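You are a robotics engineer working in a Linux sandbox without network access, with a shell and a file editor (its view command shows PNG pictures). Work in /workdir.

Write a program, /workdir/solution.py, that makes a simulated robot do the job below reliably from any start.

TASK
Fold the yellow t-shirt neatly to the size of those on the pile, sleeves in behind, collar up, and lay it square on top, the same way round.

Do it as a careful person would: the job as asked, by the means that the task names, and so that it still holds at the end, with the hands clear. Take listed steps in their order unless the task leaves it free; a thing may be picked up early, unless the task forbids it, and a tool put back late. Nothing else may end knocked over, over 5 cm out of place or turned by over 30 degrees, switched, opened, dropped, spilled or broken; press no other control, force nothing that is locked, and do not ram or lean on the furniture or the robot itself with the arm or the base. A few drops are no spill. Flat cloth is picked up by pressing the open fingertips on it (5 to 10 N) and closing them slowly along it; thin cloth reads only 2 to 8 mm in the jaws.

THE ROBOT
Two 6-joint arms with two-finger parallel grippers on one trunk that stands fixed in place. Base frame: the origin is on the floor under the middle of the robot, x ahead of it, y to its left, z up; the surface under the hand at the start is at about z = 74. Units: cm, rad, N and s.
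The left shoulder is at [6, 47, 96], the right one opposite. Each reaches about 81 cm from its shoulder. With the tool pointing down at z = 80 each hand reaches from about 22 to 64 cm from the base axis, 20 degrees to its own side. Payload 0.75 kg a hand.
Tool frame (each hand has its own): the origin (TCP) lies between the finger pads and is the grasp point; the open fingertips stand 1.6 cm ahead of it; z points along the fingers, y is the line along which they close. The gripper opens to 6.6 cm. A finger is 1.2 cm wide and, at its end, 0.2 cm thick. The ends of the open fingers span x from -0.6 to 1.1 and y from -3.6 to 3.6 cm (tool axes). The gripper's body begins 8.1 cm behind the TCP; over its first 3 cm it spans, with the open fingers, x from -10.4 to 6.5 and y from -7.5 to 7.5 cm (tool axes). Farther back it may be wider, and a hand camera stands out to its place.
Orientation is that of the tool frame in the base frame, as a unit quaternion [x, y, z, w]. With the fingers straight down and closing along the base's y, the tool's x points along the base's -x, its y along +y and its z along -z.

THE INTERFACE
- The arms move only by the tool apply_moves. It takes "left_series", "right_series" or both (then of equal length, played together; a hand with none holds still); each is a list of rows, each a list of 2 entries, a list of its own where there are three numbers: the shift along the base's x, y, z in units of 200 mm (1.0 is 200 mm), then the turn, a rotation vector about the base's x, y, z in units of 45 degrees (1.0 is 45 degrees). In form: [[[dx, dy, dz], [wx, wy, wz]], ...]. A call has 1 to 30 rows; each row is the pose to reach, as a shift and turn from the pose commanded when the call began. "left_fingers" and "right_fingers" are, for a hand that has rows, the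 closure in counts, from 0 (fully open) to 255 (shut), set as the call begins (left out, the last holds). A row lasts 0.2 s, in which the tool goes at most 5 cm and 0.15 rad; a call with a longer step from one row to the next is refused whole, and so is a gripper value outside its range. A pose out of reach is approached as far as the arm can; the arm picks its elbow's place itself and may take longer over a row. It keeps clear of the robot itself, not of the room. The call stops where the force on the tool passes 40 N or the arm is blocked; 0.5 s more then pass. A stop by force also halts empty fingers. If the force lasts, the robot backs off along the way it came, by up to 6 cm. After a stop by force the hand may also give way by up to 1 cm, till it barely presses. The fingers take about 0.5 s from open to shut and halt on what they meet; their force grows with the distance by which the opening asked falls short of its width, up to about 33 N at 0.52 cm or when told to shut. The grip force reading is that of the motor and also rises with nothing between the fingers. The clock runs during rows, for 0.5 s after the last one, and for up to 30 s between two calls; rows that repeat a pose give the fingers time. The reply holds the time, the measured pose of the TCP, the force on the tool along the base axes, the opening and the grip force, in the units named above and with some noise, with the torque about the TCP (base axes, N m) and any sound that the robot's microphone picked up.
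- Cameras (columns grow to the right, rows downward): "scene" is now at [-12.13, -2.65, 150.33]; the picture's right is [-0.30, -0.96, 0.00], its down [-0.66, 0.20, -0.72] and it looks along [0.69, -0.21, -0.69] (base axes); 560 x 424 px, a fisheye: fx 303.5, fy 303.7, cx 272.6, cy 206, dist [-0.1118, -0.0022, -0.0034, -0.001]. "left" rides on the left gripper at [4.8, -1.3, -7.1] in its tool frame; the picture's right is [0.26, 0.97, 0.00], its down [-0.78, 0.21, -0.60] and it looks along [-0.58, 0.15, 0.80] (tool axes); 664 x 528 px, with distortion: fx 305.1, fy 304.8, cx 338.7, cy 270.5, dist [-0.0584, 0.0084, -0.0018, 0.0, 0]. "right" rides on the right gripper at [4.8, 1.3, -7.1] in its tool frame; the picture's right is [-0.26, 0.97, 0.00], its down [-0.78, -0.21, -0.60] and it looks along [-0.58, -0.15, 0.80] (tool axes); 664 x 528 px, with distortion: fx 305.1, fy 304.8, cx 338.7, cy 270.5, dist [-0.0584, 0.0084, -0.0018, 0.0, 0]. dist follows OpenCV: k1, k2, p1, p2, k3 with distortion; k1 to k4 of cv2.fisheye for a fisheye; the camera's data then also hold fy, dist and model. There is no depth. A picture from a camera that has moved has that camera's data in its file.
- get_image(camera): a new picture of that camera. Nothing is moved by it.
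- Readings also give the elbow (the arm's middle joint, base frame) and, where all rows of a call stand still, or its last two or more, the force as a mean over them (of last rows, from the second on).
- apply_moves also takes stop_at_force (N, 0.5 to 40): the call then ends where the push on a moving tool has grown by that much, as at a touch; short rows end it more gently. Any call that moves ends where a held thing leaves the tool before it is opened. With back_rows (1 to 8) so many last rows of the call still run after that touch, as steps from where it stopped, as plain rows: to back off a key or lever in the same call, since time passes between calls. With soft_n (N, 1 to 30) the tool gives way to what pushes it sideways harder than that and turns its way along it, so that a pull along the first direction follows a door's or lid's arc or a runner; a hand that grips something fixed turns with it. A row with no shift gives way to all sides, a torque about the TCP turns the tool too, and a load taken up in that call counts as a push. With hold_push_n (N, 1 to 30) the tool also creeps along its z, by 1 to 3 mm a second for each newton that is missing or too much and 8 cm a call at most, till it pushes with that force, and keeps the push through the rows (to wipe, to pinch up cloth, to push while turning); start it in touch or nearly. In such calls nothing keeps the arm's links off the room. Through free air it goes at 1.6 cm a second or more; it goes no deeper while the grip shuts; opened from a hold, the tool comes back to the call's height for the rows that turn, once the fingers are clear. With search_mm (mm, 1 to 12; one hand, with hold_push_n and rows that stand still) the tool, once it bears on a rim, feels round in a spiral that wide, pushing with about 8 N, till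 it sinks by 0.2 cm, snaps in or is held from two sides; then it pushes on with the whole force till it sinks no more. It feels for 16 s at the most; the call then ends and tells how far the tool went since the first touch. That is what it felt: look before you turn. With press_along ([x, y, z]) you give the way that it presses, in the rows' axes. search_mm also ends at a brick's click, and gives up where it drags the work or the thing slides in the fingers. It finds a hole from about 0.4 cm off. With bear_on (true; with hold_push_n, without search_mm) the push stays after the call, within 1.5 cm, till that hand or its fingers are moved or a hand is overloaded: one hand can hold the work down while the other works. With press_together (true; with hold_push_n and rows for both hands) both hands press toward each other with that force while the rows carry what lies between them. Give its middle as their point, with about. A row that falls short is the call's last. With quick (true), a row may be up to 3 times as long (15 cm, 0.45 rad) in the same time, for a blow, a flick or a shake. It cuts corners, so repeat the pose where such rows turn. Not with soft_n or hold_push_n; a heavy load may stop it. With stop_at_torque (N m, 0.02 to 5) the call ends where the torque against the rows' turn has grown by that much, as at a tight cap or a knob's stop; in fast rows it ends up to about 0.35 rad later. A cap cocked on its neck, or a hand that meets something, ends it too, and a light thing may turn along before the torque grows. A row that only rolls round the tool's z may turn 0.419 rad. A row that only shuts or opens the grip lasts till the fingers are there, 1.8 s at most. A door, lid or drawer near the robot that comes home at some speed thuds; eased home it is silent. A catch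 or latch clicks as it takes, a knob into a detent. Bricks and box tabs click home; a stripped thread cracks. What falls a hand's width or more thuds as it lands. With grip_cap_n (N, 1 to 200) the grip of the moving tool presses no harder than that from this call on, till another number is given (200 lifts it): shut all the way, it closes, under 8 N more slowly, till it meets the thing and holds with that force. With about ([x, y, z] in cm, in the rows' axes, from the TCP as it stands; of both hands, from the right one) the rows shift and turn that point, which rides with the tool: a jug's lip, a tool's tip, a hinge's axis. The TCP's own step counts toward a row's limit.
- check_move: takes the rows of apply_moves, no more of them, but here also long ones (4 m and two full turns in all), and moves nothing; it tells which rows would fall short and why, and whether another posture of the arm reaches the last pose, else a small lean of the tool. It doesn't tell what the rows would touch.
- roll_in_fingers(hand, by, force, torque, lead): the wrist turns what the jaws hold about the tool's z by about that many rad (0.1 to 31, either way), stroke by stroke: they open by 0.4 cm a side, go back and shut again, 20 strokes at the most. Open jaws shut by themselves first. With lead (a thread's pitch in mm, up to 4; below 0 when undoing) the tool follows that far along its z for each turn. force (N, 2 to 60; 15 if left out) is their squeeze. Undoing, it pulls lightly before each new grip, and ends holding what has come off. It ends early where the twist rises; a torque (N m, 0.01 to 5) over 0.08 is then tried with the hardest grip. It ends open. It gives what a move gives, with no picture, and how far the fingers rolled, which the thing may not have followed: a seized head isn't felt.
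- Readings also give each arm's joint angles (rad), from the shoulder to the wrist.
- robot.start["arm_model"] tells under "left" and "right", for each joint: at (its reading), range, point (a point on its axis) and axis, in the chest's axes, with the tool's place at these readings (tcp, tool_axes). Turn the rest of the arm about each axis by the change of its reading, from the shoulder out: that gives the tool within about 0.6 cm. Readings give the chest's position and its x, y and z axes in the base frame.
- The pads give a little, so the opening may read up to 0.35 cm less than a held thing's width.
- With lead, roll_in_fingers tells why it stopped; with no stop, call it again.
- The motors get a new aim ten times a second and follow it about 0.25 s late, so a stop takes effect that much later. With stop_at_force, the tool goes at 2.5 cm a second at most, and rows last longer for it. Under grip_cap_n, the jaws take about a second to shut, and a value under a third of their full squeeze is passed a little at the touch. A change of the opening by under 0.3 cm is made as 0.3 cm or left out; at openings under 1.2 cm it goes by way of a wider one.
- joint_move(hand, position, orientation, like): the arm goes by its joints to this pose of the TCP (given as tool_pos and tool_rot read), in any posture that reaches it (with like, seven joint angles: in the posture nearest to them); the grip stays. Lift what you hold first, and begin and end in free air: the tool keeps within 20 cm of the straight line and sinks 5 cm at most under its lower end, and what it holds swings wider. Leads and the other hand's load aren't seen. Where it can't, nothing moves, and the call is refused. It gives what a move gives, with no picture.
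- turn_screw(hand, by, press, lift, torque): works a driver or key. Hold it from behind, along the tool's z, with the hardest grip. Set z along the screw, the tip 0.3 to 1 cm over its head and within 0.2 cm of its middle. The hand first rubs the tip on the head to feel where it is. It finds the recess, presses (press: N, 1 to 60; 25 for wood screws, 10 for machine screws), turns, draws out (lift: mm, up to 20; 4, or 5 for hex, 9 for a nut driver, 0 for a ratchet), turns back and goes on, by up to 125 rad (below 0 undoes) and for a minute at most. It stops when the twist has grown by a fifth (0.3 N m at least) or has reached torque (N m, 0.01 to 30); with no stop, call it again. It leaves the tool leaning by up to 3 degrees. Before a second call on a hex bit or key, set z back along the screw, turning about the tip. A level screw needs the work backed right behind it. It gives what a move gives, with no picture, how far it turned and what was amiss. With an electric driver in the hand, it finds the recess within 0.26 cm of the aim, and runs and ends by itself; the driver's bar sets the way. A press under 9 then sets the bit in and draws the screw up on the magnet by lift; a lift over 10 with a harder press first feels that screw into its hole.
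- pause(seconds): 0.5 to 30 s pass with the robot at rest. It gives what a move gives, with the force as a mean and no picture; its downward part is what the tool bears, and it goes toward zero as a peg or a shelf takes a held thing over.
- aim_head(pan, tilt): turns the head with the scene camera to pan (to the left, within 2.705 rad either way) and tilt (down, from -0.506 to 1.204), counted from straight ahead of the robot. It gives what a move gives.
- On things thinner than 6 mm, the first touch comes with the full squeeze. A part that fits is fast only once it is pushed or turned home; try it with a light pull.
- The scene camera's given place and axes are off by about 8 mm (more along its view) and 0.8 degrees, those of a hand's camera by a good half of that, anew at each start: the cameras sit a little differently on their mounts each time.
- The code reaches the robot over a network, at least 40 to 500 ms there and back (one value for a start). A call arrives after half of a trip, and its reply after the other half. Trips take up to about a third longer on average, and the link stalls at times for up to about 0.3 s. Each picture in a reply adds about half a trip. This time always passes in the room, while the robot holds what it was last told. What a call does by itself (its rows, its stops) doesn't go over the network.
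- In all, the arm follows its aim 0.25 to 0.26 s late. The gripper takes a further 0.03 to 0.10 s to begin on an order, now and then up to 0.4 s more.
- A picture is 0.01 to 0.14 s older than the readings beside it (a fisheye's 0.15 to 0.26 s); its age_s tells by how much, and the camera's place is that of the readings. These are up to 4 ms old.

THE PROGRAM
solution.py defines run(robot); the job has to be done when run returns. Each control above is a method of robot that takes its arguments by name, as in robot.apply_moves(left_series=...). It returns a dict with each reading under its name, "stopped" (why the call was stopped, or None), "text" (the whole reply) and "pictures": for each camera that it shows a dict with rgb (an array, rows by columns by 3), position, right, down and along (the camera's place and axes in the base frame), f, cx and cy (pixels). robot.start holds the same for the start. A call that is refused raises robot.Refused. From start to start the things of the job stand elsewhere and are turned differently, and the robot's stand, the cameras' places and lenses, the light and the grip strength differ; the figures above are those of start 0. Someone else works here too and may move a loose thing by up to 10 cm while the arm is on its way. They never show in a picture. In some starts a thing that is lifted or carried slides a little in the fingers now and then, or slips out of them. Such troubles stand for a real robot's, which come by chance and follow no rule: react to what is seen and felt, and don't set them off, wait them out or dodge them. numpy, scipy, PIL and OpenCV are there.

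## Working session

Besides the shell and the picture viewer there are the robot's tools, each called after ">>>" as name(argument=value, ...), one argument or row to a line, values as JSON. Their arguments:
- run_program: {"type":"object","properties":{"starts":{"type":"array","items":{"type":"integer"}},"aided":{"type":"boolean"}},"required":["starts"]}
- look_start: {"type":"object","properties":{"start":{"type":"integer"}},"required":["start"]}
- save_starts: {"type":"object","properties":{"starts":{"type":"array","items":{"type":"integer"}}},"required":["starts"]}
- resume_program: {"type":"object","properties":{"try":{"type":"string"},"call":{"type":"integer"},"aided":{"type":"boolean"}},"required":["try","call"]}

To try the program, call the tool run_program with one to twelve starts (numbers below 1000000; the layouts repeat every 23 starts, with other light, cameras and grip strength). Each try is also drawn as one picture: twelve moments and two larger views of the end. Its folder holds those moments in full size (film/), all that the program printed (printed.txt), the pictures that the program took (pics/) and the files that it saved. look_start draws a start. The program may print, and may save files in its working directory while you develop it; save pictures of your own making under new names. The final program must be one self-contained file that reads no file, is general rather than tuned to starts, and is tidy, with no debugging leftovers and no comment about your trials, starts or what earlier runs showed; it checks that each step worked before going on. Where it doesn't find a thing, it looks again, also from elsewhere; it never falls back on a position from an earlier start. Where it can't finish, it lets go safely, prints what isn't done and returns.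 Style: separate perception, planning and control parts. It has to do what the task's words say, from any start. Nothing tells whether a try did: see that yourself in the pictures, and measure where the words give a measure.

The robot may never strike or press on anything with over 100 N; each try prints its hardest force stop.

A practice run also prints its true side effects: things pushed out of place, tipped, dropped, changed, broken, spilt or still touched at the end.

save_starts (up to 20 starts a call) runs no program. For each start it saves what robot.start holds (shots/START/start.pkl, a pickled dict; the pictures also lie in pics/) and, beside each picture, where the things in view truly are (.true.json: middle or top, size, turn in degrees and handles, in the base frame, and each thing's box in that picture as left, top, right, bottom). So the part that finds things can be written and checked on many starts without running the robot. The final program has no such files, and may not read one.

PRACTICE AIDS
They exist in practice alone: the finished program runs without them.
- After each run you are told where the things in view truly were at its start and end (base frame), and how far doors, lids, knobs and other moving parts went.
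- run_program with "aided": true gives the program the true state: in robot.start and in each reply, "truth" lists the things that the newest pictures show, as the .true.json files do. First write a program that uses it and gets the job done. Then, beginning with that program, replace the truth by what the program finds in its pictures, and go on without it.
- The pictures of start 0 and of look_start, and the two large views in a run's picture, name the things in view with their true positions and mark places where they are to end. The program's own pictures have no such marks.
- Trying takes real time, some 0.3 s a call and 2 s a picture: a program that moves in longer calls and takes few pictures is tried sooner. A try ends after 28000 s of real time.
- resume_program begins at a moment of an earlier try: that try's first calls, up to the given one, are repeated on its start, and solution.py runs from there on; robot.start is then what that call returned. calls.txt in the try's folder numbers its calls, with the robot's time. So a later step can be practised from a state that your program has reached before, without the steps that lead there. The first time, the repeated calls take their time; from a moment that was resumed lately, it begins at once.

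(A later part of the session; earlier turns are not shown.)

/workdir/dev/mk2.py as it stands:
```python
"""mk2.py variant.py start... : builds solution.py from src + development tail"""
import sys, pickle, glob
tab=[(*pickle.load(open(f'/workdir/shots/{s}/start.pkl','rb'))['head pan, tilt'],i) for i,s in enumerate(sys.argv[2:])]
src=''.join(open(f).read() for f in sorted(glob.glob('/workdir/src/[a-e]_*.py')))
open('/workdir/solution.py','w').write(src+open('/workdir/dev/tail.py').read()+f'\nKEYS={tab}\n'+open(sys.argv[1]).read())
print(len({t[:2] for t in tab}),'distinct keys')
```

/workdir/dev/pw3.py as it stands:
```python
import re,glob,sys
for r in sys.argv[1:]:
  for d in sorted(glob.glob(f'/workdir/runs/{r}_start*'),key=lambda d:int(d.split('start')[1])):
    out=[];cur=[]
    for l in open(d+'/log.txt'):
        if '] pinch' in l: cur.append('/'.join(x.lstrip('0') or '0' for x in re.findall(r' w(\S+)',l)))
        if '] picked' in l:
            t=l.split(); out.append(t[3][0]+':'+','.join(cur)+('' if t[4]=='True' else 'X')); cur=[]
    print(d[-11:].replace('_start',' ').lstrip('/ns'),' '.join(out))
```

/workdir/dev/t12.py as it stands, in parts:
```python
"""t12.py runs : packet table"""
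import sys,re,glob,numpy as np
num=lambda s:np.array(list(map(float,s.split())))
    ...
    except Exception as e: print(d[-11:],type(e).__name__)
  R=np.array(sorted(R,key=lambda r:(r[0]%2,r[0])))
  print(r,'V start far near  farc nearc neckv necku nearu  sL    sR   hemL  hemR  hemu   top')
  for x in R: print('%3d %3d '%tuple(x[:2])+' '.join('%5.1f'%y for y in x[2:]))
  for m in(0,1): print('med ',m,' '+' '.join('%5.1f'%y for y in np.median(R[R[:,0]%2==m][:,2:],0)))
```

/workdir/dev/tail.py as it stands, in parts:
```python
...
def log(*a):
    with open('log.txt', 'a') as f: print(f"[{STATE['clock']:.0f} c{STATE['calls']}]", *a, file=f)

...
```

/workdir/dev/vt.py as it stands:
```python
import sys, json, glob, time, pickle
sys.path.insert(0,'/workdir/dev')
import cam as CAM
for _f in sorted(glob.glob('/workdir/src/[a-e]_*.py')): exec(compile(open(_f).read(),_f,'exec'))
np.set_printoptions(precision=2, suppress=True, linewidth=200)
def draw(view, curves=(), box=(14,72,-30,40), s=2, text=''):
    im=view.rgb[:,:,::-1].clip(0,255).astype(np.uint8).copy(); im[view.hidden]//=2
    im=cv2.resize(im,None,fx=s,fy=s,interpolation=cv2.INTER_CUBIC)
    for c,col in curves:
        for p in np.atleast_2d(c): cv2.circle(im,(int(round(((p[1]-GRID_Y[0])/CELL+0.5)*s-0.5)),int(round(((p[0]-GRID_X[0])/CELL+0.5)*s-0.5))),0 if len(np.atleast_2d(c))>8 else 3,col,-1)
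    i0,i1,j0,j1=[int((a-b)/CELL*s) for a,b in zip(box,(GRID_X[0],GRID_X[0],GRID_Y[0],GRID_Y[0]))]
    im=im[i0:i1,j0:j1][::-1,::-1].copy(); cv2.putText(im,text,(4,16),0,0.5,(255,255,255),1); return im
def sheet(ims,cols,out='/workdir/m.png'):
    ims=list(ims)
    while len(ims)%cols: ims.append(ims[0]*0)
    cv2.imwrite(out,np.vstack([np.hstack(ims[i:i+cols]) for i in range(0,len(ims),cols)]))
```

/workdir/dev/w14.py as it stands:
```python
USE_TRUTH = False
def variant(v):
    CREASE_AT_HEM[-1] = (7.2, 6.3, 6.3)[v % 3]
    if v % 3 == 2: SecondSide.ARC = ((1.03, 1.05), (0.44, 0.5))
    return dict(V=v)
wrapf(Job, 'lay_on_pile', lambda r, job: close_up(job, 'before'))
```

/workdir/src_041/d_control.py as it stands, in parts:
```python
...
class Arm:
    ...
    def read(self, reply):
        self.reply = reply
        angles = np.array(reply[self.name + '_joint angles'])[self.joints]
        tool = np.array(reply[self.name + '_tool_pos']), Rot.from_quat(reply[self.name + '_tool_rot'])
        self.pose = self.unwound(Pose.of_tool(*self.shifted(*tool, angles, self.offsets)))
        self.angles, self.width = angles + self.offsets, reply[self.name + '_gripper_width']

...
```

```bash
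cd /workdir/dev; sed -i 's/^wrapf(Job/#---\nwrapf(Job/' w14.py; python dry.py w14.py 1 3 2>&1 | tail -9 | cut -c1-250; python mk2.py w14.py 400 401 402 403 404 405 406 407 408 409 410 411
```

```text
  calib t=9 cpu=0.1 ljoint:28,1 lmount:14.9 lreach:7.1 llean:-65 lq5:52 rjoint:28,1 rmount:14.9 rreach:7.1 rlean:-65 rq5:52
    grips [(array([26.5,  7. ]), -90, array([0., 0.])), (array([ 26.5, -19. ]), 90, array([0., 0.]))]
  flip t=41 cpu=0.3 ljoint:0,1 lmount:1.6 lreach:1.2 llean:-65 lq5:24 rjoint:21,4 rmount:1.6 rreach:1.2 rlean:-65 rq5:35
    grips [(array([29.4, 19.9]), -56, array([ 4., -7.])), (array([46.2, -5.4]), 124, array([2., 1.]))]
  A t=75 cpu=0.3 ljoint:11,1 lmount:3.4 lreach:1.2 llean:-61 lq5:24 rjoint:5,1 rmount:2.9 rreach:1.2 rlean:-33 rq5:54
    grips [(array([58.8,  8.9]), 14, array([39., 10.])), (array([28.9,  3.8]), 194, array([6., 1.]))]
  B t=99 cpu=0.3 ljoint:2,1 lmount:19.5 lreach:1.2 llean:-40 lq5:41 rjoint:10,1 rmount:5.2 rreach:1.2 rlean:-21 rq5:58
    grips [(array([42.8, 15.9]), -78, array([  9., -41.])), (array([44.4, 10.1]), 92, array([-2., 46.]))]
  half t=130 cpu=0.3 ljoint:13,1 lmount:4.4 lreach:1.2 llean:-66 lq5:27 rjoint:4,1 rmount:2.8 rreach:1.2 rlean:-46 rq5:33
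12 distinct keys
```

>>> run_program(
  starts=[400,401,402,403,404,405,406,407,408,409,410,411],
  aided=true,
)

```text
start 400: the program ran to its end; ended at 268 s after 133 calls; force stops 0; side effects: none; picture: runs/046_start400/film.png
truly, at the start (base frame, cm): yellow t-shirt middle [45.6, 4.0, 74.2], its own corners (two of the hem, then the upper outer ends) [[25.1, -11.1, 74.2], [25.1, 19.1, 74.3], [55.7, 27.0, 74.3], [55.7, -19.0, 74.3]], the middle of its top edge [63.6, 4.0, 74.2], 100% lying open; folded yellow t-shirt middle [39.4, -30.7, 77.0], turned -120.0 degrees; folded yellow t-shirt middle [39.0, -31.4, 75.0], turned -122.0 degrees
truly, at the end (base frame, cm): yellow t-shirt middle [37.1, -30.8, 79.5], its own corners (two of the hem, then the upper outer ends) [[45.0, -29.0, 78.6], [40.4, -37.0, 79.0], [42.9, -32.0, 79.2], [43.1, -33.1, 78.2]], the middle of its top edge [45.7, -37.6, 78.2], 32% lying open; folded yellow t-shirt middle [38.8, -30.8, 77.0], turned -116.0 degrees; folded yellow t-shirt middle [39.2, -30.4, 75.0], turned -114.0 degrees

start 401: the program ran to its end; ended at 234 s after 119 calls; force stops 0; side effects: none; picture: runs/046_start401/film.png
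truly, at the start (base frame, cm): yellow t-shirt middle [41.4, 14.4, 74.2], its own corners (two of the hem, then the upper outer ends) [[20.1, 0.5, 74.2], [21.8, 30.5, 74.2], [52.8, 36.8, 74.3], [50.2, -9.2, 74.3]], the middle of its top edge [59.4, 13.4, 74.2], 100% lying open; folded yellow t-shirt middle [34.7, -26.8, 77.0], turned -81.0 degrees; folded yellow t-shirt middle [35.4, -27.0, 75.0], turned -83.0 degrees
truly, at the end (base frame, cm): yellow t-shirt middle [33.4, -28.3, 79.4], its own corners (two of the hem, then the upper outer ends) [[37.6, -22.9, 80.2], [39.3, -29.8, 78.7], [41.2, -26.0, 79.3], [39.9, -26.5, 78.4]], the middle of its top edge [44.6, -29.6, 78.2], 31% lying open; folded yellow t-shirt middle [34.4, -26.8, 77.0], turned -82.0 degrees; folded yellow t-shirt middle [35.0, -25.7, 75.0], turned -82.0 degrees

start 402: the program ran to its end; ended at 285 s after 158 calls; force stops 0; side effects: none; picture: runs/046_start402/film.png
truly, at the start (base frame, cm): yellow t-shirt middle [40.0, 14.1, 74.2], its own corners (two of the hem, then the upper outer ends) [[18.9, -0.1, 74.2], [20.1, 29.9, 74.3], [51.0, 36.7, 74.3], [49.2, -9.3, 74.3]], the middle of its top edge [58.0, 13.4, 74.2], 100% lying open; folded yellow t-shirt middle [31.2, -26.0, 77.0], turned -78.0 degrees; folded yellow t-shirt middle [31.9, -26.2, 75.0], turned -81.0 degrees
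truly, at the end (base frame, cm): yellow t-shirt middle [30.3, -25.7, 79.5], its own corners (two of the hem, then the upper outer ends) [[36.4, -21.3, 79.3], [35.8, -27.5, 78.8], [37.6, -23.5, 78.8], [35.9, -24.5, 78.4]], the middle of its top edge [40.4, -22.6, 78.2], 30% lying open; folded yellow t-shirt middle [31.0, -24.8, 77.0], turned -76.0 degrees; folded yellow t-shirt middle [31.8, -24.4, 75.0], turned -77.0 degrees

start 403: the program ran to its end; ended at 236 s after 128 calls; force stops 0; side effects: none; picture: runs/046_start403/film.png
truly, at the start (base frame, cm): yellow t-shirt middle [45.6, -11.0, 74.2], its own corners (two of the hem, then the upper outer ends) [[25.1, -26.1, 74.2], [25.1, 4.1, 74.3], [55.7, 12.0, 74.3], [55.7, -34.0, 74.3]], the middle of its top edge [63.6, -11.0, 74.2], 100% lying open; folded yellow t-shirt middle [35.1, -45.9, 77.0], turned -90.0 degrees; folded yellow t-shirt middle [35.7, -46.5, 75.0], turned -93.0 degrees
truly, at the end (base frame, cm): yellow t-shirt middle [35.0, -44.4, 79.4], its own corners (two of the hem, then the upper outer ends) [[40.5, -39.8, 78.5], [40.0, -49.3, 79.4], [41.7, -41.4, 79.2], [41.8, -45.4, 78.2]], the middle of its top edge [46.0, -44.7, 77.4], 31% lying open; folded yellow t-shirt middle [35.5, -44.0, 77.0], turned -90.0 degrees; folded yellow t-shirt middle [36.0, -43.2, 75.0], turned -90.0 degrees

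start 404: the program ran to its end; ended at 227 s after 117 calls; force stops 0; side effects: none; picture: runs/046_start404/film.png
truly, at the start (base frame, cm): yellow t-shirt middle [40.6, 9.0, 74.2], its own corners (two of the hem, then the upper outer ends) [[20.1, -6.1, 74.2], [20.1, 24.1, 74.3], [50.7, 32.0, 74.3], [50.7, -14.0, 74.3]], the middle of its top edge [58.6, 9.0, 74.2], 100% lying open; folded yellow t-shirt middle [39.4, -27.5, 77.0], turned -100.0 degrees; folded yellow t-shirt middle [39.7, -28.3, 75.0], turned -103.0 degrees
truly, at the end (base frame, cm): yellow t-shirt middle [37.5, -29.1, 79.5], its own corners (two of the hem, then the upper outer ends) [[44.9, -27.9, 78.4], [40.4, -35.6, 78.8], [45.6, -29.3, 78.4], [42.9, -31.7, 78.4]], the middle of its top edge [48.6, -31.5, 77.8], 32% lying open; folded yellow t-shirt middle [38.5, -28.5, 77.0], turned -104.0 degrees; folded yellow t-shirt middle [39.1, -28.0, 75.0], turned -103.0 degrees

start 405: the program ran to its end; ended at 221 s after 135 calls; force stops 0; side effects: none; picture: runs/046_start405/film.png
truly, at the start (base frame, cm): yellow t-shirt middle [43.6, 1.4, 74.2], its own corners (two of the hem, then the upper outer ends) [[23.4, -14.1, 74.2], [22.8, 16.0, 74.2], [53.2, 24.6, 74.3], [54.2, -21.4, 74.3]], the middle of its top edge [61.6, 1.8, 74.2], 100% lying open; folded yellow t-shirt middle [37.9, -38.7, 77.0], turned -100.0 degrees; folded yellow t-shirt middle [38.2, -39.5, 75.0], turned -103.0 degrees
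truly, at the end (base frame, cm): yellow t-shirt middle [37.3, -39.3, 79.3], its own corners (two of the hem, then the upper outer ends) [[43.9, -36.1, 78.9], [41.5, -43.9, 78.9], [45.7, -37.1, 78.8], [44.0, -42.6, 78.2]], the middle of its top edge [47.9, -40.0, 77.7], 30% lying open; folded yellow t-shirt middle [37.7, -38.4, 77.0], turned -96.0 degrees; folded yellow t-shirt middle [38.3, -37.7, 75.0], turned -96.0 degrees

start 406: the program ran to its end; ended at 314 s after 162 calls; force stops 0; side effects: none; picture: runs/046_start406/film.png
truly, at the start (base frame, cm): yellow t-shirt middle [40.6, -1.0, 74.2], its own corners (two of the hem, then the upper outer ends) [[20.1, -16.1, 74.2], [20.1, 14.1, 74.3], [50.7, 22.0, 74.3], [50.7, -24.0, 74.3]], the middle of its top edge [58.6, -1.0, 74.2], 100% lying open; folded yellow t-shirt middle [34.6, -37.1, 77.0], turned -109.0 degrees; folded yellow t-shirt middle [34.6, -38.0, 75.0], turned -111.0 degrees
truly, at the end (base frame, cm): yellow t-shirt middle [33.4, -36.8, 79.5], its own corners (two of the hem, then the upper outer ends) [[39.9, -35.6, 79.1], [38.8, -42.3, 79.2], [40.5, -37.5, 80.0], [38.3, -36.5, 78.6]], the middle of its top edge [43.2, -39.1, 78.2], 29% lying open; folded yellow t-shirt middle [34.4, -36.8, 77.0], turned -107.0 degrees; folded yellow t-shirt middle [35.2, -35.9, 75.0], turned -105.0 degrees

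start 407: the program ran to its end; ended at 252 s after 136 calls; force stops 0; side effects: none; picture: runs/046_start407/film.png
truly, at the start (base frame, cm): yellow t-shirt middle [40.6, -1.0, 74.2], its own corners (two of the hem, then the upper outer ends) [[20.1, -16.1, 74.2], [20.1, 14.1, 74.3], [50.7, 22.0, 74.3], [50.7, -24.0, 74.3]], the middle of its top edge [58.6, -1.0, 74.2], 100% lying open; folded yellow t-shirt middle [37.6, -36.7, 77.0], turned -94.0 degrees; folded yellow t-shirt middle [38.1, -37.4, 75.0], turned -97.0 degrees
truly, at the end (base frame, cm): yellow t-shirt middle [36.7, -35.8, 79.5], its own corners (two of the hem, then the upper outer ends) [[43.3, -32.6, 78.3], [43.2, -40.9, 78.8], [43.8, -33.0, 78.6], [42.1, -38.0, 78.5]], the middle of its top edge [47.1, -35.9, 78.2], 28% lying open; folded yellow t-shirt middle [37.6, -35.4, 77.0], turned -92.0 degrees; folded yellow t-shirt middle [38.1, -34.7, 75.0], turned -91.0 degrees

start 408: the program ran to its end; ended at 271 s after 133 calls; force stops 0; side effects: none; picture: runs/046_start408/film.png
truly, at the start (base frame, cm): yellow t-shirt middle [40.6, 4.0, 74.2], its own corners (two of the hem, then the upper outer ends) [[20.1, -11.1, 74.2], [20.1, 19.1, 74.3], [50.7, 27.0, 74.3], [50.7, -19.0, 74.3]], the middle of its top edge [58.6, 4.0, 74.2], 100% lying open; folded yellow t-shirt middle [31.8, -30.3, 77.0], turned -96.0 degrees; folded yellow t-shirt middle [32.2, -31.0, 75.0], turned -99.0 degrees
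truly, at the end (base frame, cm): yellow t-shirt middle [31.4, -30.0, 79.5], its own corners (two of the hem, then the upper outer ends) [[37.6, -26.8, 78.6], [36.8, -33.5, 79.3], [37.8, -28.4, 79.3], [38.3, -30.6, 78.3]], the middle of its top edge [41.9, -31.7, 78.2], 30% lying open; folded yellow t-shirt middle [32.4, -29.6, 77.0], turned -94.0 degrees; folded yellow t-shirt middle [33.0, -28.9, 75.0], turned -94.0 degrees

start 409: the program ran to its end; ended at 225 s after 125 calls; force stops 0; side effects: none; picture: runs/046_start409/film.png
truly, at the start (base frame, cm): yellow t-shirt middle [45.6, -6.0, 74.2], its own corners (two of the hem, then the upper outer ends) [[25.1, -21.1, 74.2], [25.1, 9.1, 74.3], [55.7, 17.0, 74.3], [55.7, -29.0, 74.3]], the middle of its top edge [63.6, -6.0, 74.2], 100% lying open; folded yellow t-shirt middle [42.5, -41.5, 77.0], turned -76.0 degrees; folded yellow t-shirt middle [43.2, -41.6, 75.0], turned -79.0 degrees
truly, at the end (base frame, cm): yellow t-shirt middle [42.7, -40.6, 79.4], its own corners (two of the hem, then the upper outer ends) [[48.1, -38.3, 79.3], [49.3, -43.7, 78.6], [48.5, -36.4, 79.6], [48.9, -40.7, 78.2]], the middle of its top edge [52.7, -38.8, 78.0], 28% lying open; folded yellow t-shirt middle [43.0, -40.6, 77.0], turned -76.0 degrees; folded yellow t-shirt middle [43.4, -39.4, 75.0], turned -77.0 degrees

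start 410: the program ran to its end; ended at 282 s after 154 calls; force stops 0; side effects: none; picture: runs/046_start410/film.png
truly, at the start (base frame, cm): yellow t-shirt middle [46.6, -4.7, 74.2], its own corners (two of the hem, then the upper outer ends) [[25.0, -18.3, 74.2], [27.2, 11.8, 74.2], [58.3, 17.5, 74.3], [55.0, -28.4, 74.3]], the middle of its top edge [64.5, -6.1, 74.2], 100% lying open; folded yellow t-shirt middle [35.5, -45.0, 77.0], turned -96.0 degrees; folded yellow t-shirt middle [35.9, -45.7, 75.0], turned -99.0 degrees
truly, at the end (base frame, cm): yellow t-shirt middle [33.7, -44.7, 79.5], its own corners (two of the hem, then the upper outer ends) [[39.3, -39.7, 78.7], [40.4, -51.5, 78.5], [41.0, -42.4, 78.4], [39.2, -46.1, 78.5]], the middle of its top edge [44.4, -46.0, 78.2], 30% lying open; folded yellow t-shirt middle [35.0, -44.3, 77.0], turned -94.0 degrees; folded yellow t-shirt middle [35.6, -43.4, 75.0], turned -94.0 degrees

start 411: the program ran to its end; ended at 256 s after 129 calls; force stops 0; side effects: none; picture: runs/046_start411/film.png
truly, at the start (base frame, cm): yellow t-shirt middle [45.6, -11.0, 74.2], its own corners (two of the hem, then the upper outer ends) [[25.1, -26.1, 74.2], [25.1, 4.1, 74.3], [55.7, 12.0, 74.3], [55.7, -34.0, 74.3]], the middle of its top edge [63.6, -11.0, 74.2], 100% lying open; folded yellow t-shirt middle [46.9, -47.7, 77.0], turned -92.0 degrees; folded yellow t-shirt middle [47.4, -48.4, 75.0], turned -94.0 degrees
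truly, at the end (base frame, cm): yellow t-shirt middle [45.5, -47.3, 79.5], its own corners (two of the hem, then the upper outer ends) [[50.4, -39.1, 78.2], [51.5, -53.9, 78.5], [53.0, -46.6, 79.0], [52.2, -47.1, 78.2]], the middle of its top edge [56.6, -47.8, 78.0], 33% lying open; folded yellow t-shirt middle [46.5, -47.1, 77.0], turned -91.0 degrees; folded yellow t-shirt middle [46.9, -46.1, 75.0], turned -90.0 degrees
```

```bash
cd /workdir/dev; sed -i 's/key=lambda r:(r\[0\]%2,r\[0\])/key=lambda r:(r[0]%M,r[0])/; s/for m in(0,1)/for m in range(M)/; s/R\[:,0\]%2==m/R[:,0]%M==m/; s/^import sys,re,glob,numpy as np/import sys,re,glob,os,numpy as np\nM=int(os.environ.get("M",2))/' t12.py; M=3 python t12.py 046; python pw3.py 046; python sv.py 046 12 3 4.5;  cp ../m.png ../m2.png; python cu.py 046 before close; grep -h STOP ../runs/046*/log.txt | cut -c1-200
```

```text
046 V start far near  farc nearc neckv necku nearu  sL    sR   hemL  hemR  hemu   top
  0 400  17.8  15.2  -0.5   0.4  -1.8   9.4  -9.6   2.4  -1.7   5.5  -3.7   4.8  82.3
  3 403  19.7  14.6   0.2  -0.6  -0.2  10.5  -9.6   2.5  -1.9   4.7  -4.9   4.8  81.8
  6 406  17.9  14.9  -0.1  -0.9   0.7   9.0  -9.8   2.1  -3.0   3.1  -3.6   5.3  81.8
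  9 409  17.6  15.0  -0.5   1.0   0.0   9.8  -9.1   0.0  -1.6   1.6  -4.0   5.5  81.4
  1 401  19.1  14.8  -2.0  -0.6  -3.8   9.7  -9.6   0.2   0.1   3.7  -3.4   4.1  82.5
  4 404  19.7  14.4  -0.7   0.5   0.0  10.3 -10.1   3.3  -1.4   2.5  -6.0   4.7  82.4
  7 407  18.1  13.0  -0.2  -0.5   0.3   9.4 -10.0   2.4   0.2   3.4  -4.9   5.7  82.1
 10 410  19.1  13.9  -0.4  -0.5  -0.6   9.5  -9.8   4.1  -0.5   5.3  -6.5   4.8  82.3
  2 402  19.3  14.7   0.0   0.1  -0.4   9.4  -9.2   0.3  -0.0   2.0  -3.9   5.0  82.6
  5 405  18.7  14.1  -0.2   0.0  -0.0  10.2  -9.2   1.9  -1.4   3.4  -4.6   5.1  82.3
  8 408  20.2  15.3  -0.2  -0.1  -0.9   9.6  -9.6   1.3  -0.7   3.7  -3.1   4.9  81.8
 11 411  20.2  15.3  -0.2  -0.2  -0.1  10.1  -9.9   5.5  -2.0   8.0  -6.4   4.4  82.1
med  0   17.9  14.9  -0.3  -0.1  -0.1   9.6  -9.6   2.2  -1.8   3.9  -3.9   5.1  81.8
med  1   19.1  14.2  -0.5  -0.5  -0.3   9.6  -9.9   2.8  -0.2   3.5  -5.5   4.8  82.3
med  2   19.8  15.0  -0.2  -0.0  -0.2   9.8  -9.4   1.6  -1.0   3.5  -4.2   5.0  82.2
46 400 T:.2/.26 F:.38/.46 S:.41/.43 O:.55/.55
46 401 D:.72/.32 T:.24/.24 F:.52/.56 S:.36/.56 O:.56/.44,.56/.64
46 402 D:.42/.38 T:.29/.24 F:.66/.35 S:.46/.5 O:.82/.9
46 403 T:.24/.24 F:.51/.32 S:.51/.54 O:.73/.62
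46 404 D:.36/.63 T:.17/.36 F:.49/.59 S:.43/.49 O:.63/.63
46 405 D:.38/.6 T:.25/.28 F:.5/.35 S:.45/.4 O:.8/.8
46 406 D:.36/.34 T:.19/.24 F:.43/.43 S:.62/.43 O:.65/.82
46 407 D:.4/.68 T:.22/.22 F:.5/.47 S:.43/.5 O:.65/.74
46 408 D:.37/.3 T:.18/.27 F:.51/.35 S:.46/.45 O:.74/.51
46 409 T:.2/.23 F:.49/.43 S:.43/.49 O:.63/.53
46 410 T:.2/.23 F:.41/.52 S:.35/.49 O:.58/.55
46 411 T:.29/.22 F:.5/.43 S:.43/.47 O:.47/.54
 400 [9.1 9.1 8.5 8.4 8.5 8.5 8.2 7.5] [9.  9.2 9.1 8.6 8.  7.7 7.3 7. ] len 37.6
 401 [ 9.1  9.8 11.5 11.   7.7  7.5  7.1  6.3] [9.5 9.2 8.7 8.1 7.8 7.3 6.7 5.9] len 37.7
 402 [9.2 8.8 8.2 8.  7.6 7.2 6.6 5.6] [9.  9.1 8.7 8.1 7.8 7.7 7.2 6.6] len 38.0
 403 [8.5 8.3 7.9 7.8 7.9 7.9 8.  8.1] [8.3 8.2 7.8 7.7 7.6 7.5 7.3 7.5] len 37.8
 404 [8.7 8.7 8.2 7.8 7.6 7.4 7.2 6.5] [8.9 8.7 8.3 7.9 7.7 7.3 7.3 7.3] len 37.4
 405 [8.  7.8 7.5 7.4 7.3 7.2 7.  6.3] [8.  7.7 7.3 7.3 7.3 7.2 7.6 8.2] len 37.8
 406 [8.7 8.5 8.3 8.  7.9 7.8 7.5 6.2] [8.7 8.4 8.2 7.8 7.8 7.6 7.5 8.1] len 38.5
 407 [8.  7.8 7.6 7.3 7.  6.5 6.2 5.9] [8.  7.8 7.8 7.4 7.1 6.9 6.6 6.2] len 37.8
 408 [9.  8.9 8.5 8.  8.  7.5 6.9 6.1] [8.8 8.9 8.7 8.  7.9 7.8 7.2 7. ] len 37.9
 409 [7.7 7.7 7.3 7.4 7.5 7.6 7.4 6.5] [7.6 7.6 7.6 7.6 7.7 7.6 7.5 7.1] len 37.5
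 410 [8.1 7.9 7.6 7.4 7.4 7.5 7.4 6.3] [7.9 8.  8.  7.8 7.5 7.2 7.2 7.6] len 37.7
 411 [8.9 8.7 8.3 8.2 8.2 8.  7.4 7.1] [8.3 8.7 8.4 8.1 8.  7.9 7.4 6.8] len 38.2
```

View /workdir/m.png

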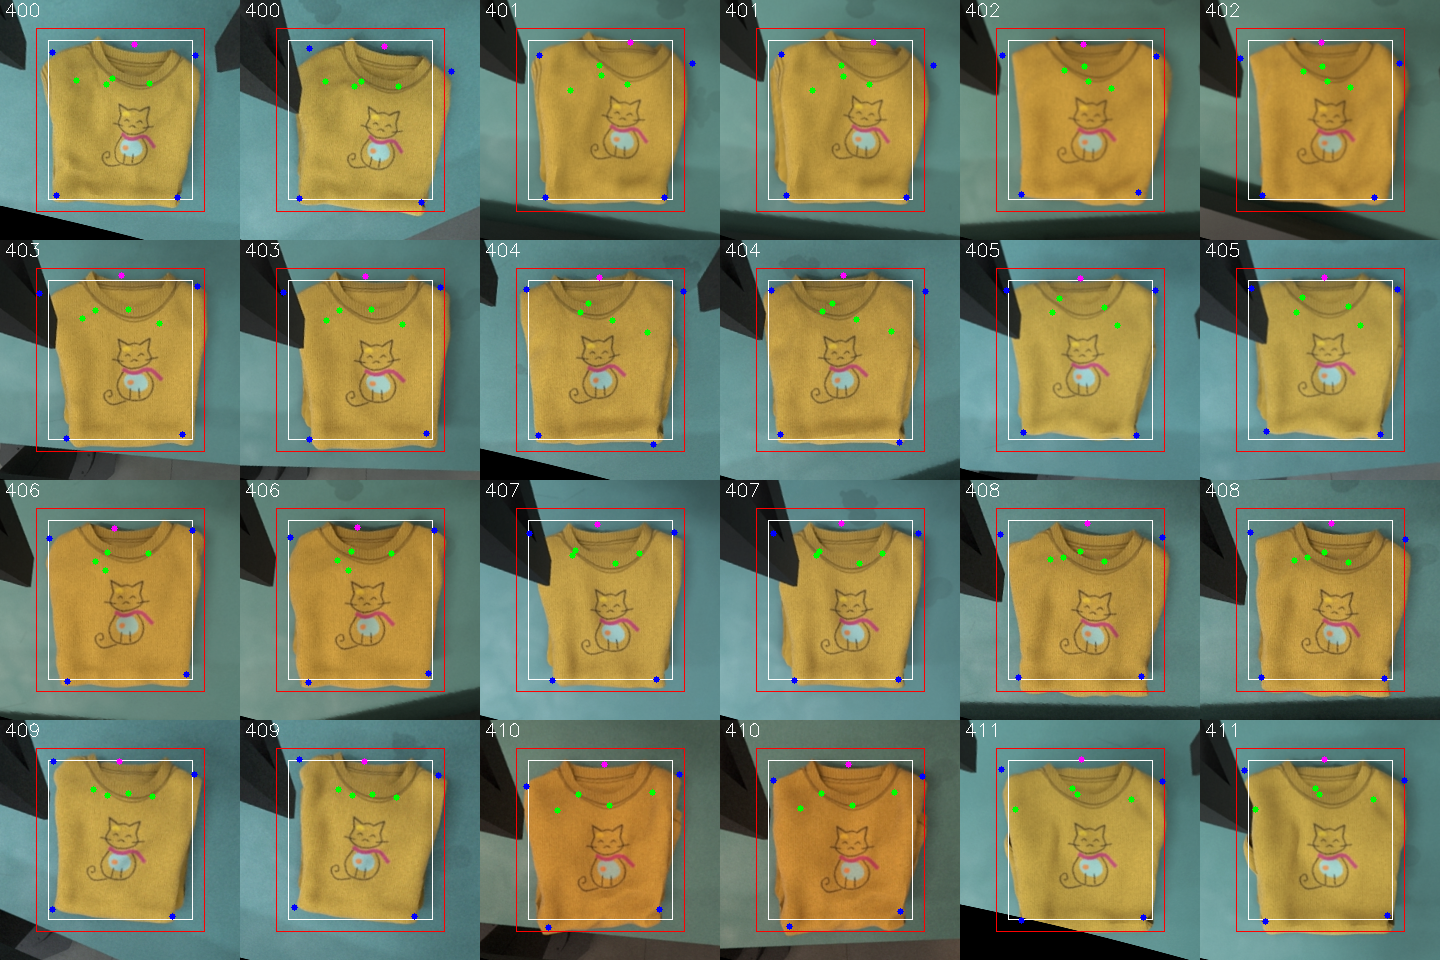

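```bash
cd /workdir/dev; python sv.py 046 6 2 5 >/dev/null; cp ../m.png ../m1.png; python -c "
import cv2,numpy as np
a=cv2.imread('/workdir/m2.png'); b=cv2.imread('/workdir/m1.png'); w=max(a.shape[1],b.shape[1])
p=lambda x:np.pad(x,((0,0),(0,w-x.shape[1]),(0,0)))
cv2.imwrite('/workdir/m.png',np.vstack([p(a),p(b)]))"; cut -c1-190 ../runs/046_start401/log.txt | sed -n 4,40p
```

```text
[16 c11] corner [-39.2  15. ]
[16 c11] corner [-39.2 -15. ]
[26 c15] pinch l [32.7 26.6 74.2] e[0. 0. 0.] y-93 l0 w0.72 | r [31.6  3.4 74.3] e[0. 0. 0.] y86 l0 w0.32
[28 c16] picked DrawOut True 0.32 0.32
[29 c17] laid True l [34.6 26.5 75.6] e[0.1 0.2 0.2] y-93 l0 w0.32 | r [34.6  3.4 75.8] e[-0.   0.1  0.3] y87 l0 w0.32
[35 c21] shirt (58.7,13.1,-4) share 0.90 neck err [-0.1  0.1] top 77.7 hem [-31.5 -15.8 -34.2  12.7]
[35 c21] corner [-34.3  14.4]
[35 c21] corner [-32.3 -15. ]
[35 c21] pile (34.4,-26.7,9) true [ 0.2 -0.2 -0.2] true [ 0.9 -0.5 -2.2]
[45 c25] pinch l [26.5 27.9 74.2] e[0. 0. 0.] y-94 l0 w0.24 | r [26.9  2.3 74.4] e[0. 0. 0.] y86 l0 w0.24
[46 c26] picked TurnOver True 0.24 0.24
[65 c33] laid True l [63.5  3.6 75.2] e[-0.2  0.3 -0.7] y-150 l39 w0.24 | r [ 40.6 -10.   75.6] e[-0.2 -0.1 -0.4] y30 l1 w0.2
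[65 c34] shirt (31.3,26.1,128) share 0.66 neck err [-0.2 -2.4] top 77.1 hem [-33.4  16.9 -36.6 -11.1]
[65 c34] collar (34.4,28.4,124) neck err [-0.2  1.4]
[65 c34] droop 0.98
[73 c38] shirt (33.8,27.6,120) share 0.69 neck err [0.1 0.3] top 77.1 hem [-37.3  14.4 -37.8 -13.5]
[73 c38] collar (34.3,28.4,119) neck err [-0.4  1.2]
[73 c38] corner [-38.7  13.7]
[73 c38] droop 1.96
[83 c42] pinch l [30.  18.3 74.3] e[0. 0. 0.] y-57 l8 w0.52 | r [46.  -5.9 74.3] e[0. 0. 0.] y123 l1 w0.56
[84 c43] picked FirstSide True 0.48 0.44
[104 c52] laid True l [56.2 23.7 74.8] e[-0.3  0.2 -0.5] y-163 l1 w0.44 | r [28.1 15.  75.4] e[-0.   0.2  0.1] y17 l21 w0.44
[115 c57] shirt (62.8,17.8,12) share 0.76 neck err [-0.4 -0.6] top 77.4 hem [-37.2   1.7 -39.  -12.5]
[115 c57] collar (63.2,17.2,11) neck err [-0.7  0.1]
[115 c57] corner [-39.  -13.5]
[115 c57] droop 0.08
[125 c61] pinch l [60.4  7.5 74.6] e[0. 0. 0.] y7 l42 w0.36 | r [28.9  5.9 74.3] e[0. 0. 0.] y192 l6 w0.56
[126 c62] picked SecondSide True 0.36 0.32
[134 c66] laid True l [60.   8.2 75.2] e[ 0.1  0.1 -0.2] y7 l42 w0.36 | r [28.5  5.8 74.9] e[-0.2 -0.2 -0.2] y192 l6 w0.32
[142 c70] shirt (63.3,15.1,7) share 0.65 neck err [-0.1  0.1] top 77.4 hem [-37.2   0.2 -36.6   0.1]
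[142 c70] collar (62.4,15.8,9) neck err [ 0.7 -0.7]
[142 c70] pile (34.4,-26.7,9) true [ 0.3 -0.2 -0.1] true [ 0.9 -0.5 -2.1]
[142 c70] push way 90 len 5.6 drift -1 turn -1 aside 0.5 side [9.1 0. ]
[154 c77] shoved [ 34.1 -30.3  75. ] 98 aim [ 34.4 -30.2  74.9]
[156 c79] pile (33.2,-20.2,11) true [ 0.2 -0.1 -0.7] true [ 0.9 -0.8 -1.7]
[160 c81] shirt (63.3,15.1,7) share 0.65 neck err [-0.1  0.1] top 77.4 hem [-37.2   0.2 -36.6   0.1]
[160 c81] collar (62.3,15.9,9) neck err [ 0.8 -0.8]
```

View /workdir/m.png

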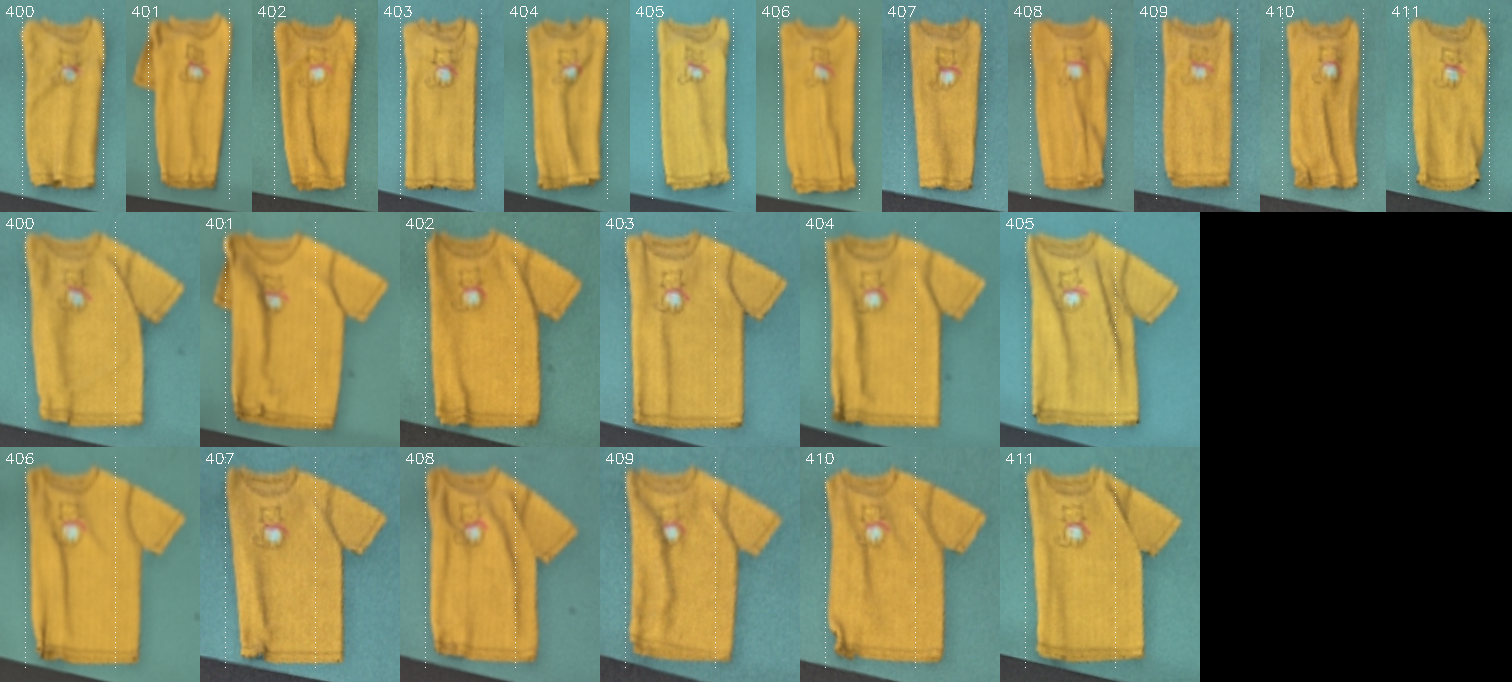

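```bash
cd /workdir/dev; sed -i "s/re.search(r'\\\\] (before|packet) ',l)/re.search(r'\\\\] (%s) '%os.environ.get('T','before|packet'),l)/" t12.py; grep -n "pk=" t12.py | cut -c1-150; T=END M=1 python t12.py 046 041; cat > tips.py <<'E'
import sys,re,glob,pickle,numpy as np
for r in sys.argv[1:]:
  for d in sorted(glob.glob(f'/workdir/runs/{r}_start*')):
    L=open(d+'/log.txt').read().splitlines()
    print(d[-8:],[l.split('] ')[1][6:] for l in L if '] droop' in l], sum('] laid' in l for l in L))
E
python tips.py 046 041; python sv.py 046 6 1 4.5 >/dev/null
```

```text
10:        pk=[l for l in L if re.search(r'\] (%s) '%os.environ.get('T','before|packet'),l)][0]; g=lambda k:num(re.search(k+r' \[(.*?)\]',pk)[1])
046 V start far near  farc nearc neckv necku nearu  sL    sR   hemL  hemR  hemu   top
  0 400  17.8  15.3  -2.5  -0.1  -3.1   9.2 -10.1   2.4  -1.7   4.3  -4.9   4.5  82.3
  1 401  19.0  15.0  -2.2  -0.8  -4.2   9.7  -9.6   0.2   0.1   3.4  -3.7   4.1  82.5
  2 402  19.8  14.1   0.0   0.1  -0.1   9.7  -9.5   0.3  -0.0   2.1  -3.8   5.0  82.5
  3 403  19.7  14.6  -0.2  -1.0  -0.7  10.5  -9.6   2.5  -1.9   4.2  -5.3   4.8  81.7
  4 404  19.3  14.8  -1.0   0.0  -0.5  10.5  -9.8   3.3  -1.4   2.1  -6.4   4.8  82.3
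  5 405  18.3  14.3  -0.5  -0.4  -0.5  10.3  -9.2   1.9  -1.4   2.9  -5.1   5.2  82.3
  6 406  18.0  15.1  -0.3  -1.0   0.4   9.1  -9.8   2.1  -3.0   2.8  -4.0   5.3  81.8
  7 407  18.1  13.1  -0.8  -0.9  -0.2   9.5 -10.0   2.4   0.2   3.0  -5.3   5.7  82.0
  8 408  19.4  15.3  -1.0  -0.4  -1.4   9.6  -9.7   1.3  -0.7   3.2  -3.6   4.8  81.8
  9 409  17.3  15.0  -1.2   0.7  -0.6   9.8  -9.1   0.0  -1.6   1.0  -4.5   5.5  81.4
 10 410  18.6  13.9  -1.0  -0.5  -1.0   9.5  -9.9   4.1  -0.5   4.9  -6.8   5.0  82.3
 11 411  20.1  15.3  -0.5  -0.9  -0.5  10.1  -9.8   5.5  -2.0   8.1  -6.7   4.4  82.2
med  0   18.8  14.9  -0.9  -0.5  -0.6   9.7  -9.7   2.2  -1.4   3.1  -5.0   4.9  82.2
041 V start far near  farc nearc neckv necku nearu  sL    sR   hemL  hemR  hemu   top
  0 312  18.9  15.3  -1.0  -0.4  -0.9  10.3  -9.2   3.1  -3.8   3.8  -8.8   5.8  82.2
  2 316  19.1  16.3  -1.9  -0.9   0.1   7.7  -8.8   2.3  -3.8   4.0 -10.5   7.2  81.6
  4 299  19.1  15.6  -0.6  -0.2   0.3   9.5  -9.4   0.9  -3.2   3.5  -8.0   6.0  82.2
  4 308  17.7  15.0  -0.0   0.6   0.7   9.2  -9.4   2.2  -4.5   3.7  -5.3   7.3  82.0
  4 318  17.5  16.0   0.9  -0.7   1.2   8.2  -9.5   3.3  -5.2   4.5 -11.6   4.8  82.6
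  4 319  18.3  16.3  -0.7  -0.0  -0.5   8.7  -9.0   1.9  -3.3   3.1 -11.2   6.1  82.0
  5 321  21.0  15.7  -2.0  -1.1  -2.8   9.0  -9.4   3.0  -5.4   1.9 -10.6   5.3  82.6
  7 310  15.2  14.4  -0.1  -0.2  -0.1   9.5  -8.9   1.5  -1.3   3.8  -5.9   6.6  82.0
  8 307  19.4  16.3  -0.1  -1.7   1.4  10.3  -9.9   4.4  -3.4   7.6  -9.7   3.2  82.2
  9 301  15.6  14.0   0.8   0.2   0.6   9.7  -8.9   3.6  -3.3   7.4  -4.4   7.2  82.0
  9 305  17.4  14.5   0.7  -0.7  -0.4  10.1  -9.1   2.8  -2.3   7.2  -5.8   6.9  82.3
 10 303  20.0  16.7   0.7  -1.0   0.9   9.8  -9.1   2.5  -3.2   3.6  -9.2   6.0  81.9
med  0   18.6  15.6  -0.1  -0.6   0.2   9.5  -9.2   2.6  -3.3   3.8  -9.0   6.0  82.1
start400 ['1.57', '0.6', '0.65', '0.08'] 6
start401 ['0.98', '1.96', '0.08'] 5
start402 ['1.16', '0.0', '0.69', '0.0'] 7
start403 ['0.07', '0.11', '0.0'] 4
start404 ['0.28', '0.14', '0.06'] 5
start405 ['0.0', '0.58', '0.43'] 5
start406 ['3.41', '2.68', '1.55', '1.13', '0.0'] 11
start407 ['0.21', '0.26', '0.0'] 5
start408 ['0.48', '0.57', '0.69'] 5
start409 ['0.28', '0.29', '0.2'] 4
start410 ['1.13', '1.59', '1.01', '1.33', '0.03'] 10
start411 ['0.4', '0.45', '0.26'] 4
start299 ['1.06', '0.0', '0.0', '0.09'] 6
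start301 ['0.0', '0.07', '0.0'] 4
start303 ['0.42', '0.45', '0.19'] 4
start305 ['0.18', '0.16', '0.0'] 4
start307 ['2.78', '0.1', '0.12', '0.0'] 6
start308 ['3.56', '0.0', '0.89', '0.0'] 6
start310 ['0.0', '0.0', '0.0'] 5
start312 ['0.21', '0.2', '0.14'] 5
start316 ['0.97', '0.62', '0.0'] 5
start318 ['3.07', '0.32', '0.37', '0.09'] 6
start319 ['1.2', '0.3', '1.07', '0.42'] 6
start321 ['0.13', '0.14', '0.0'] 4
```

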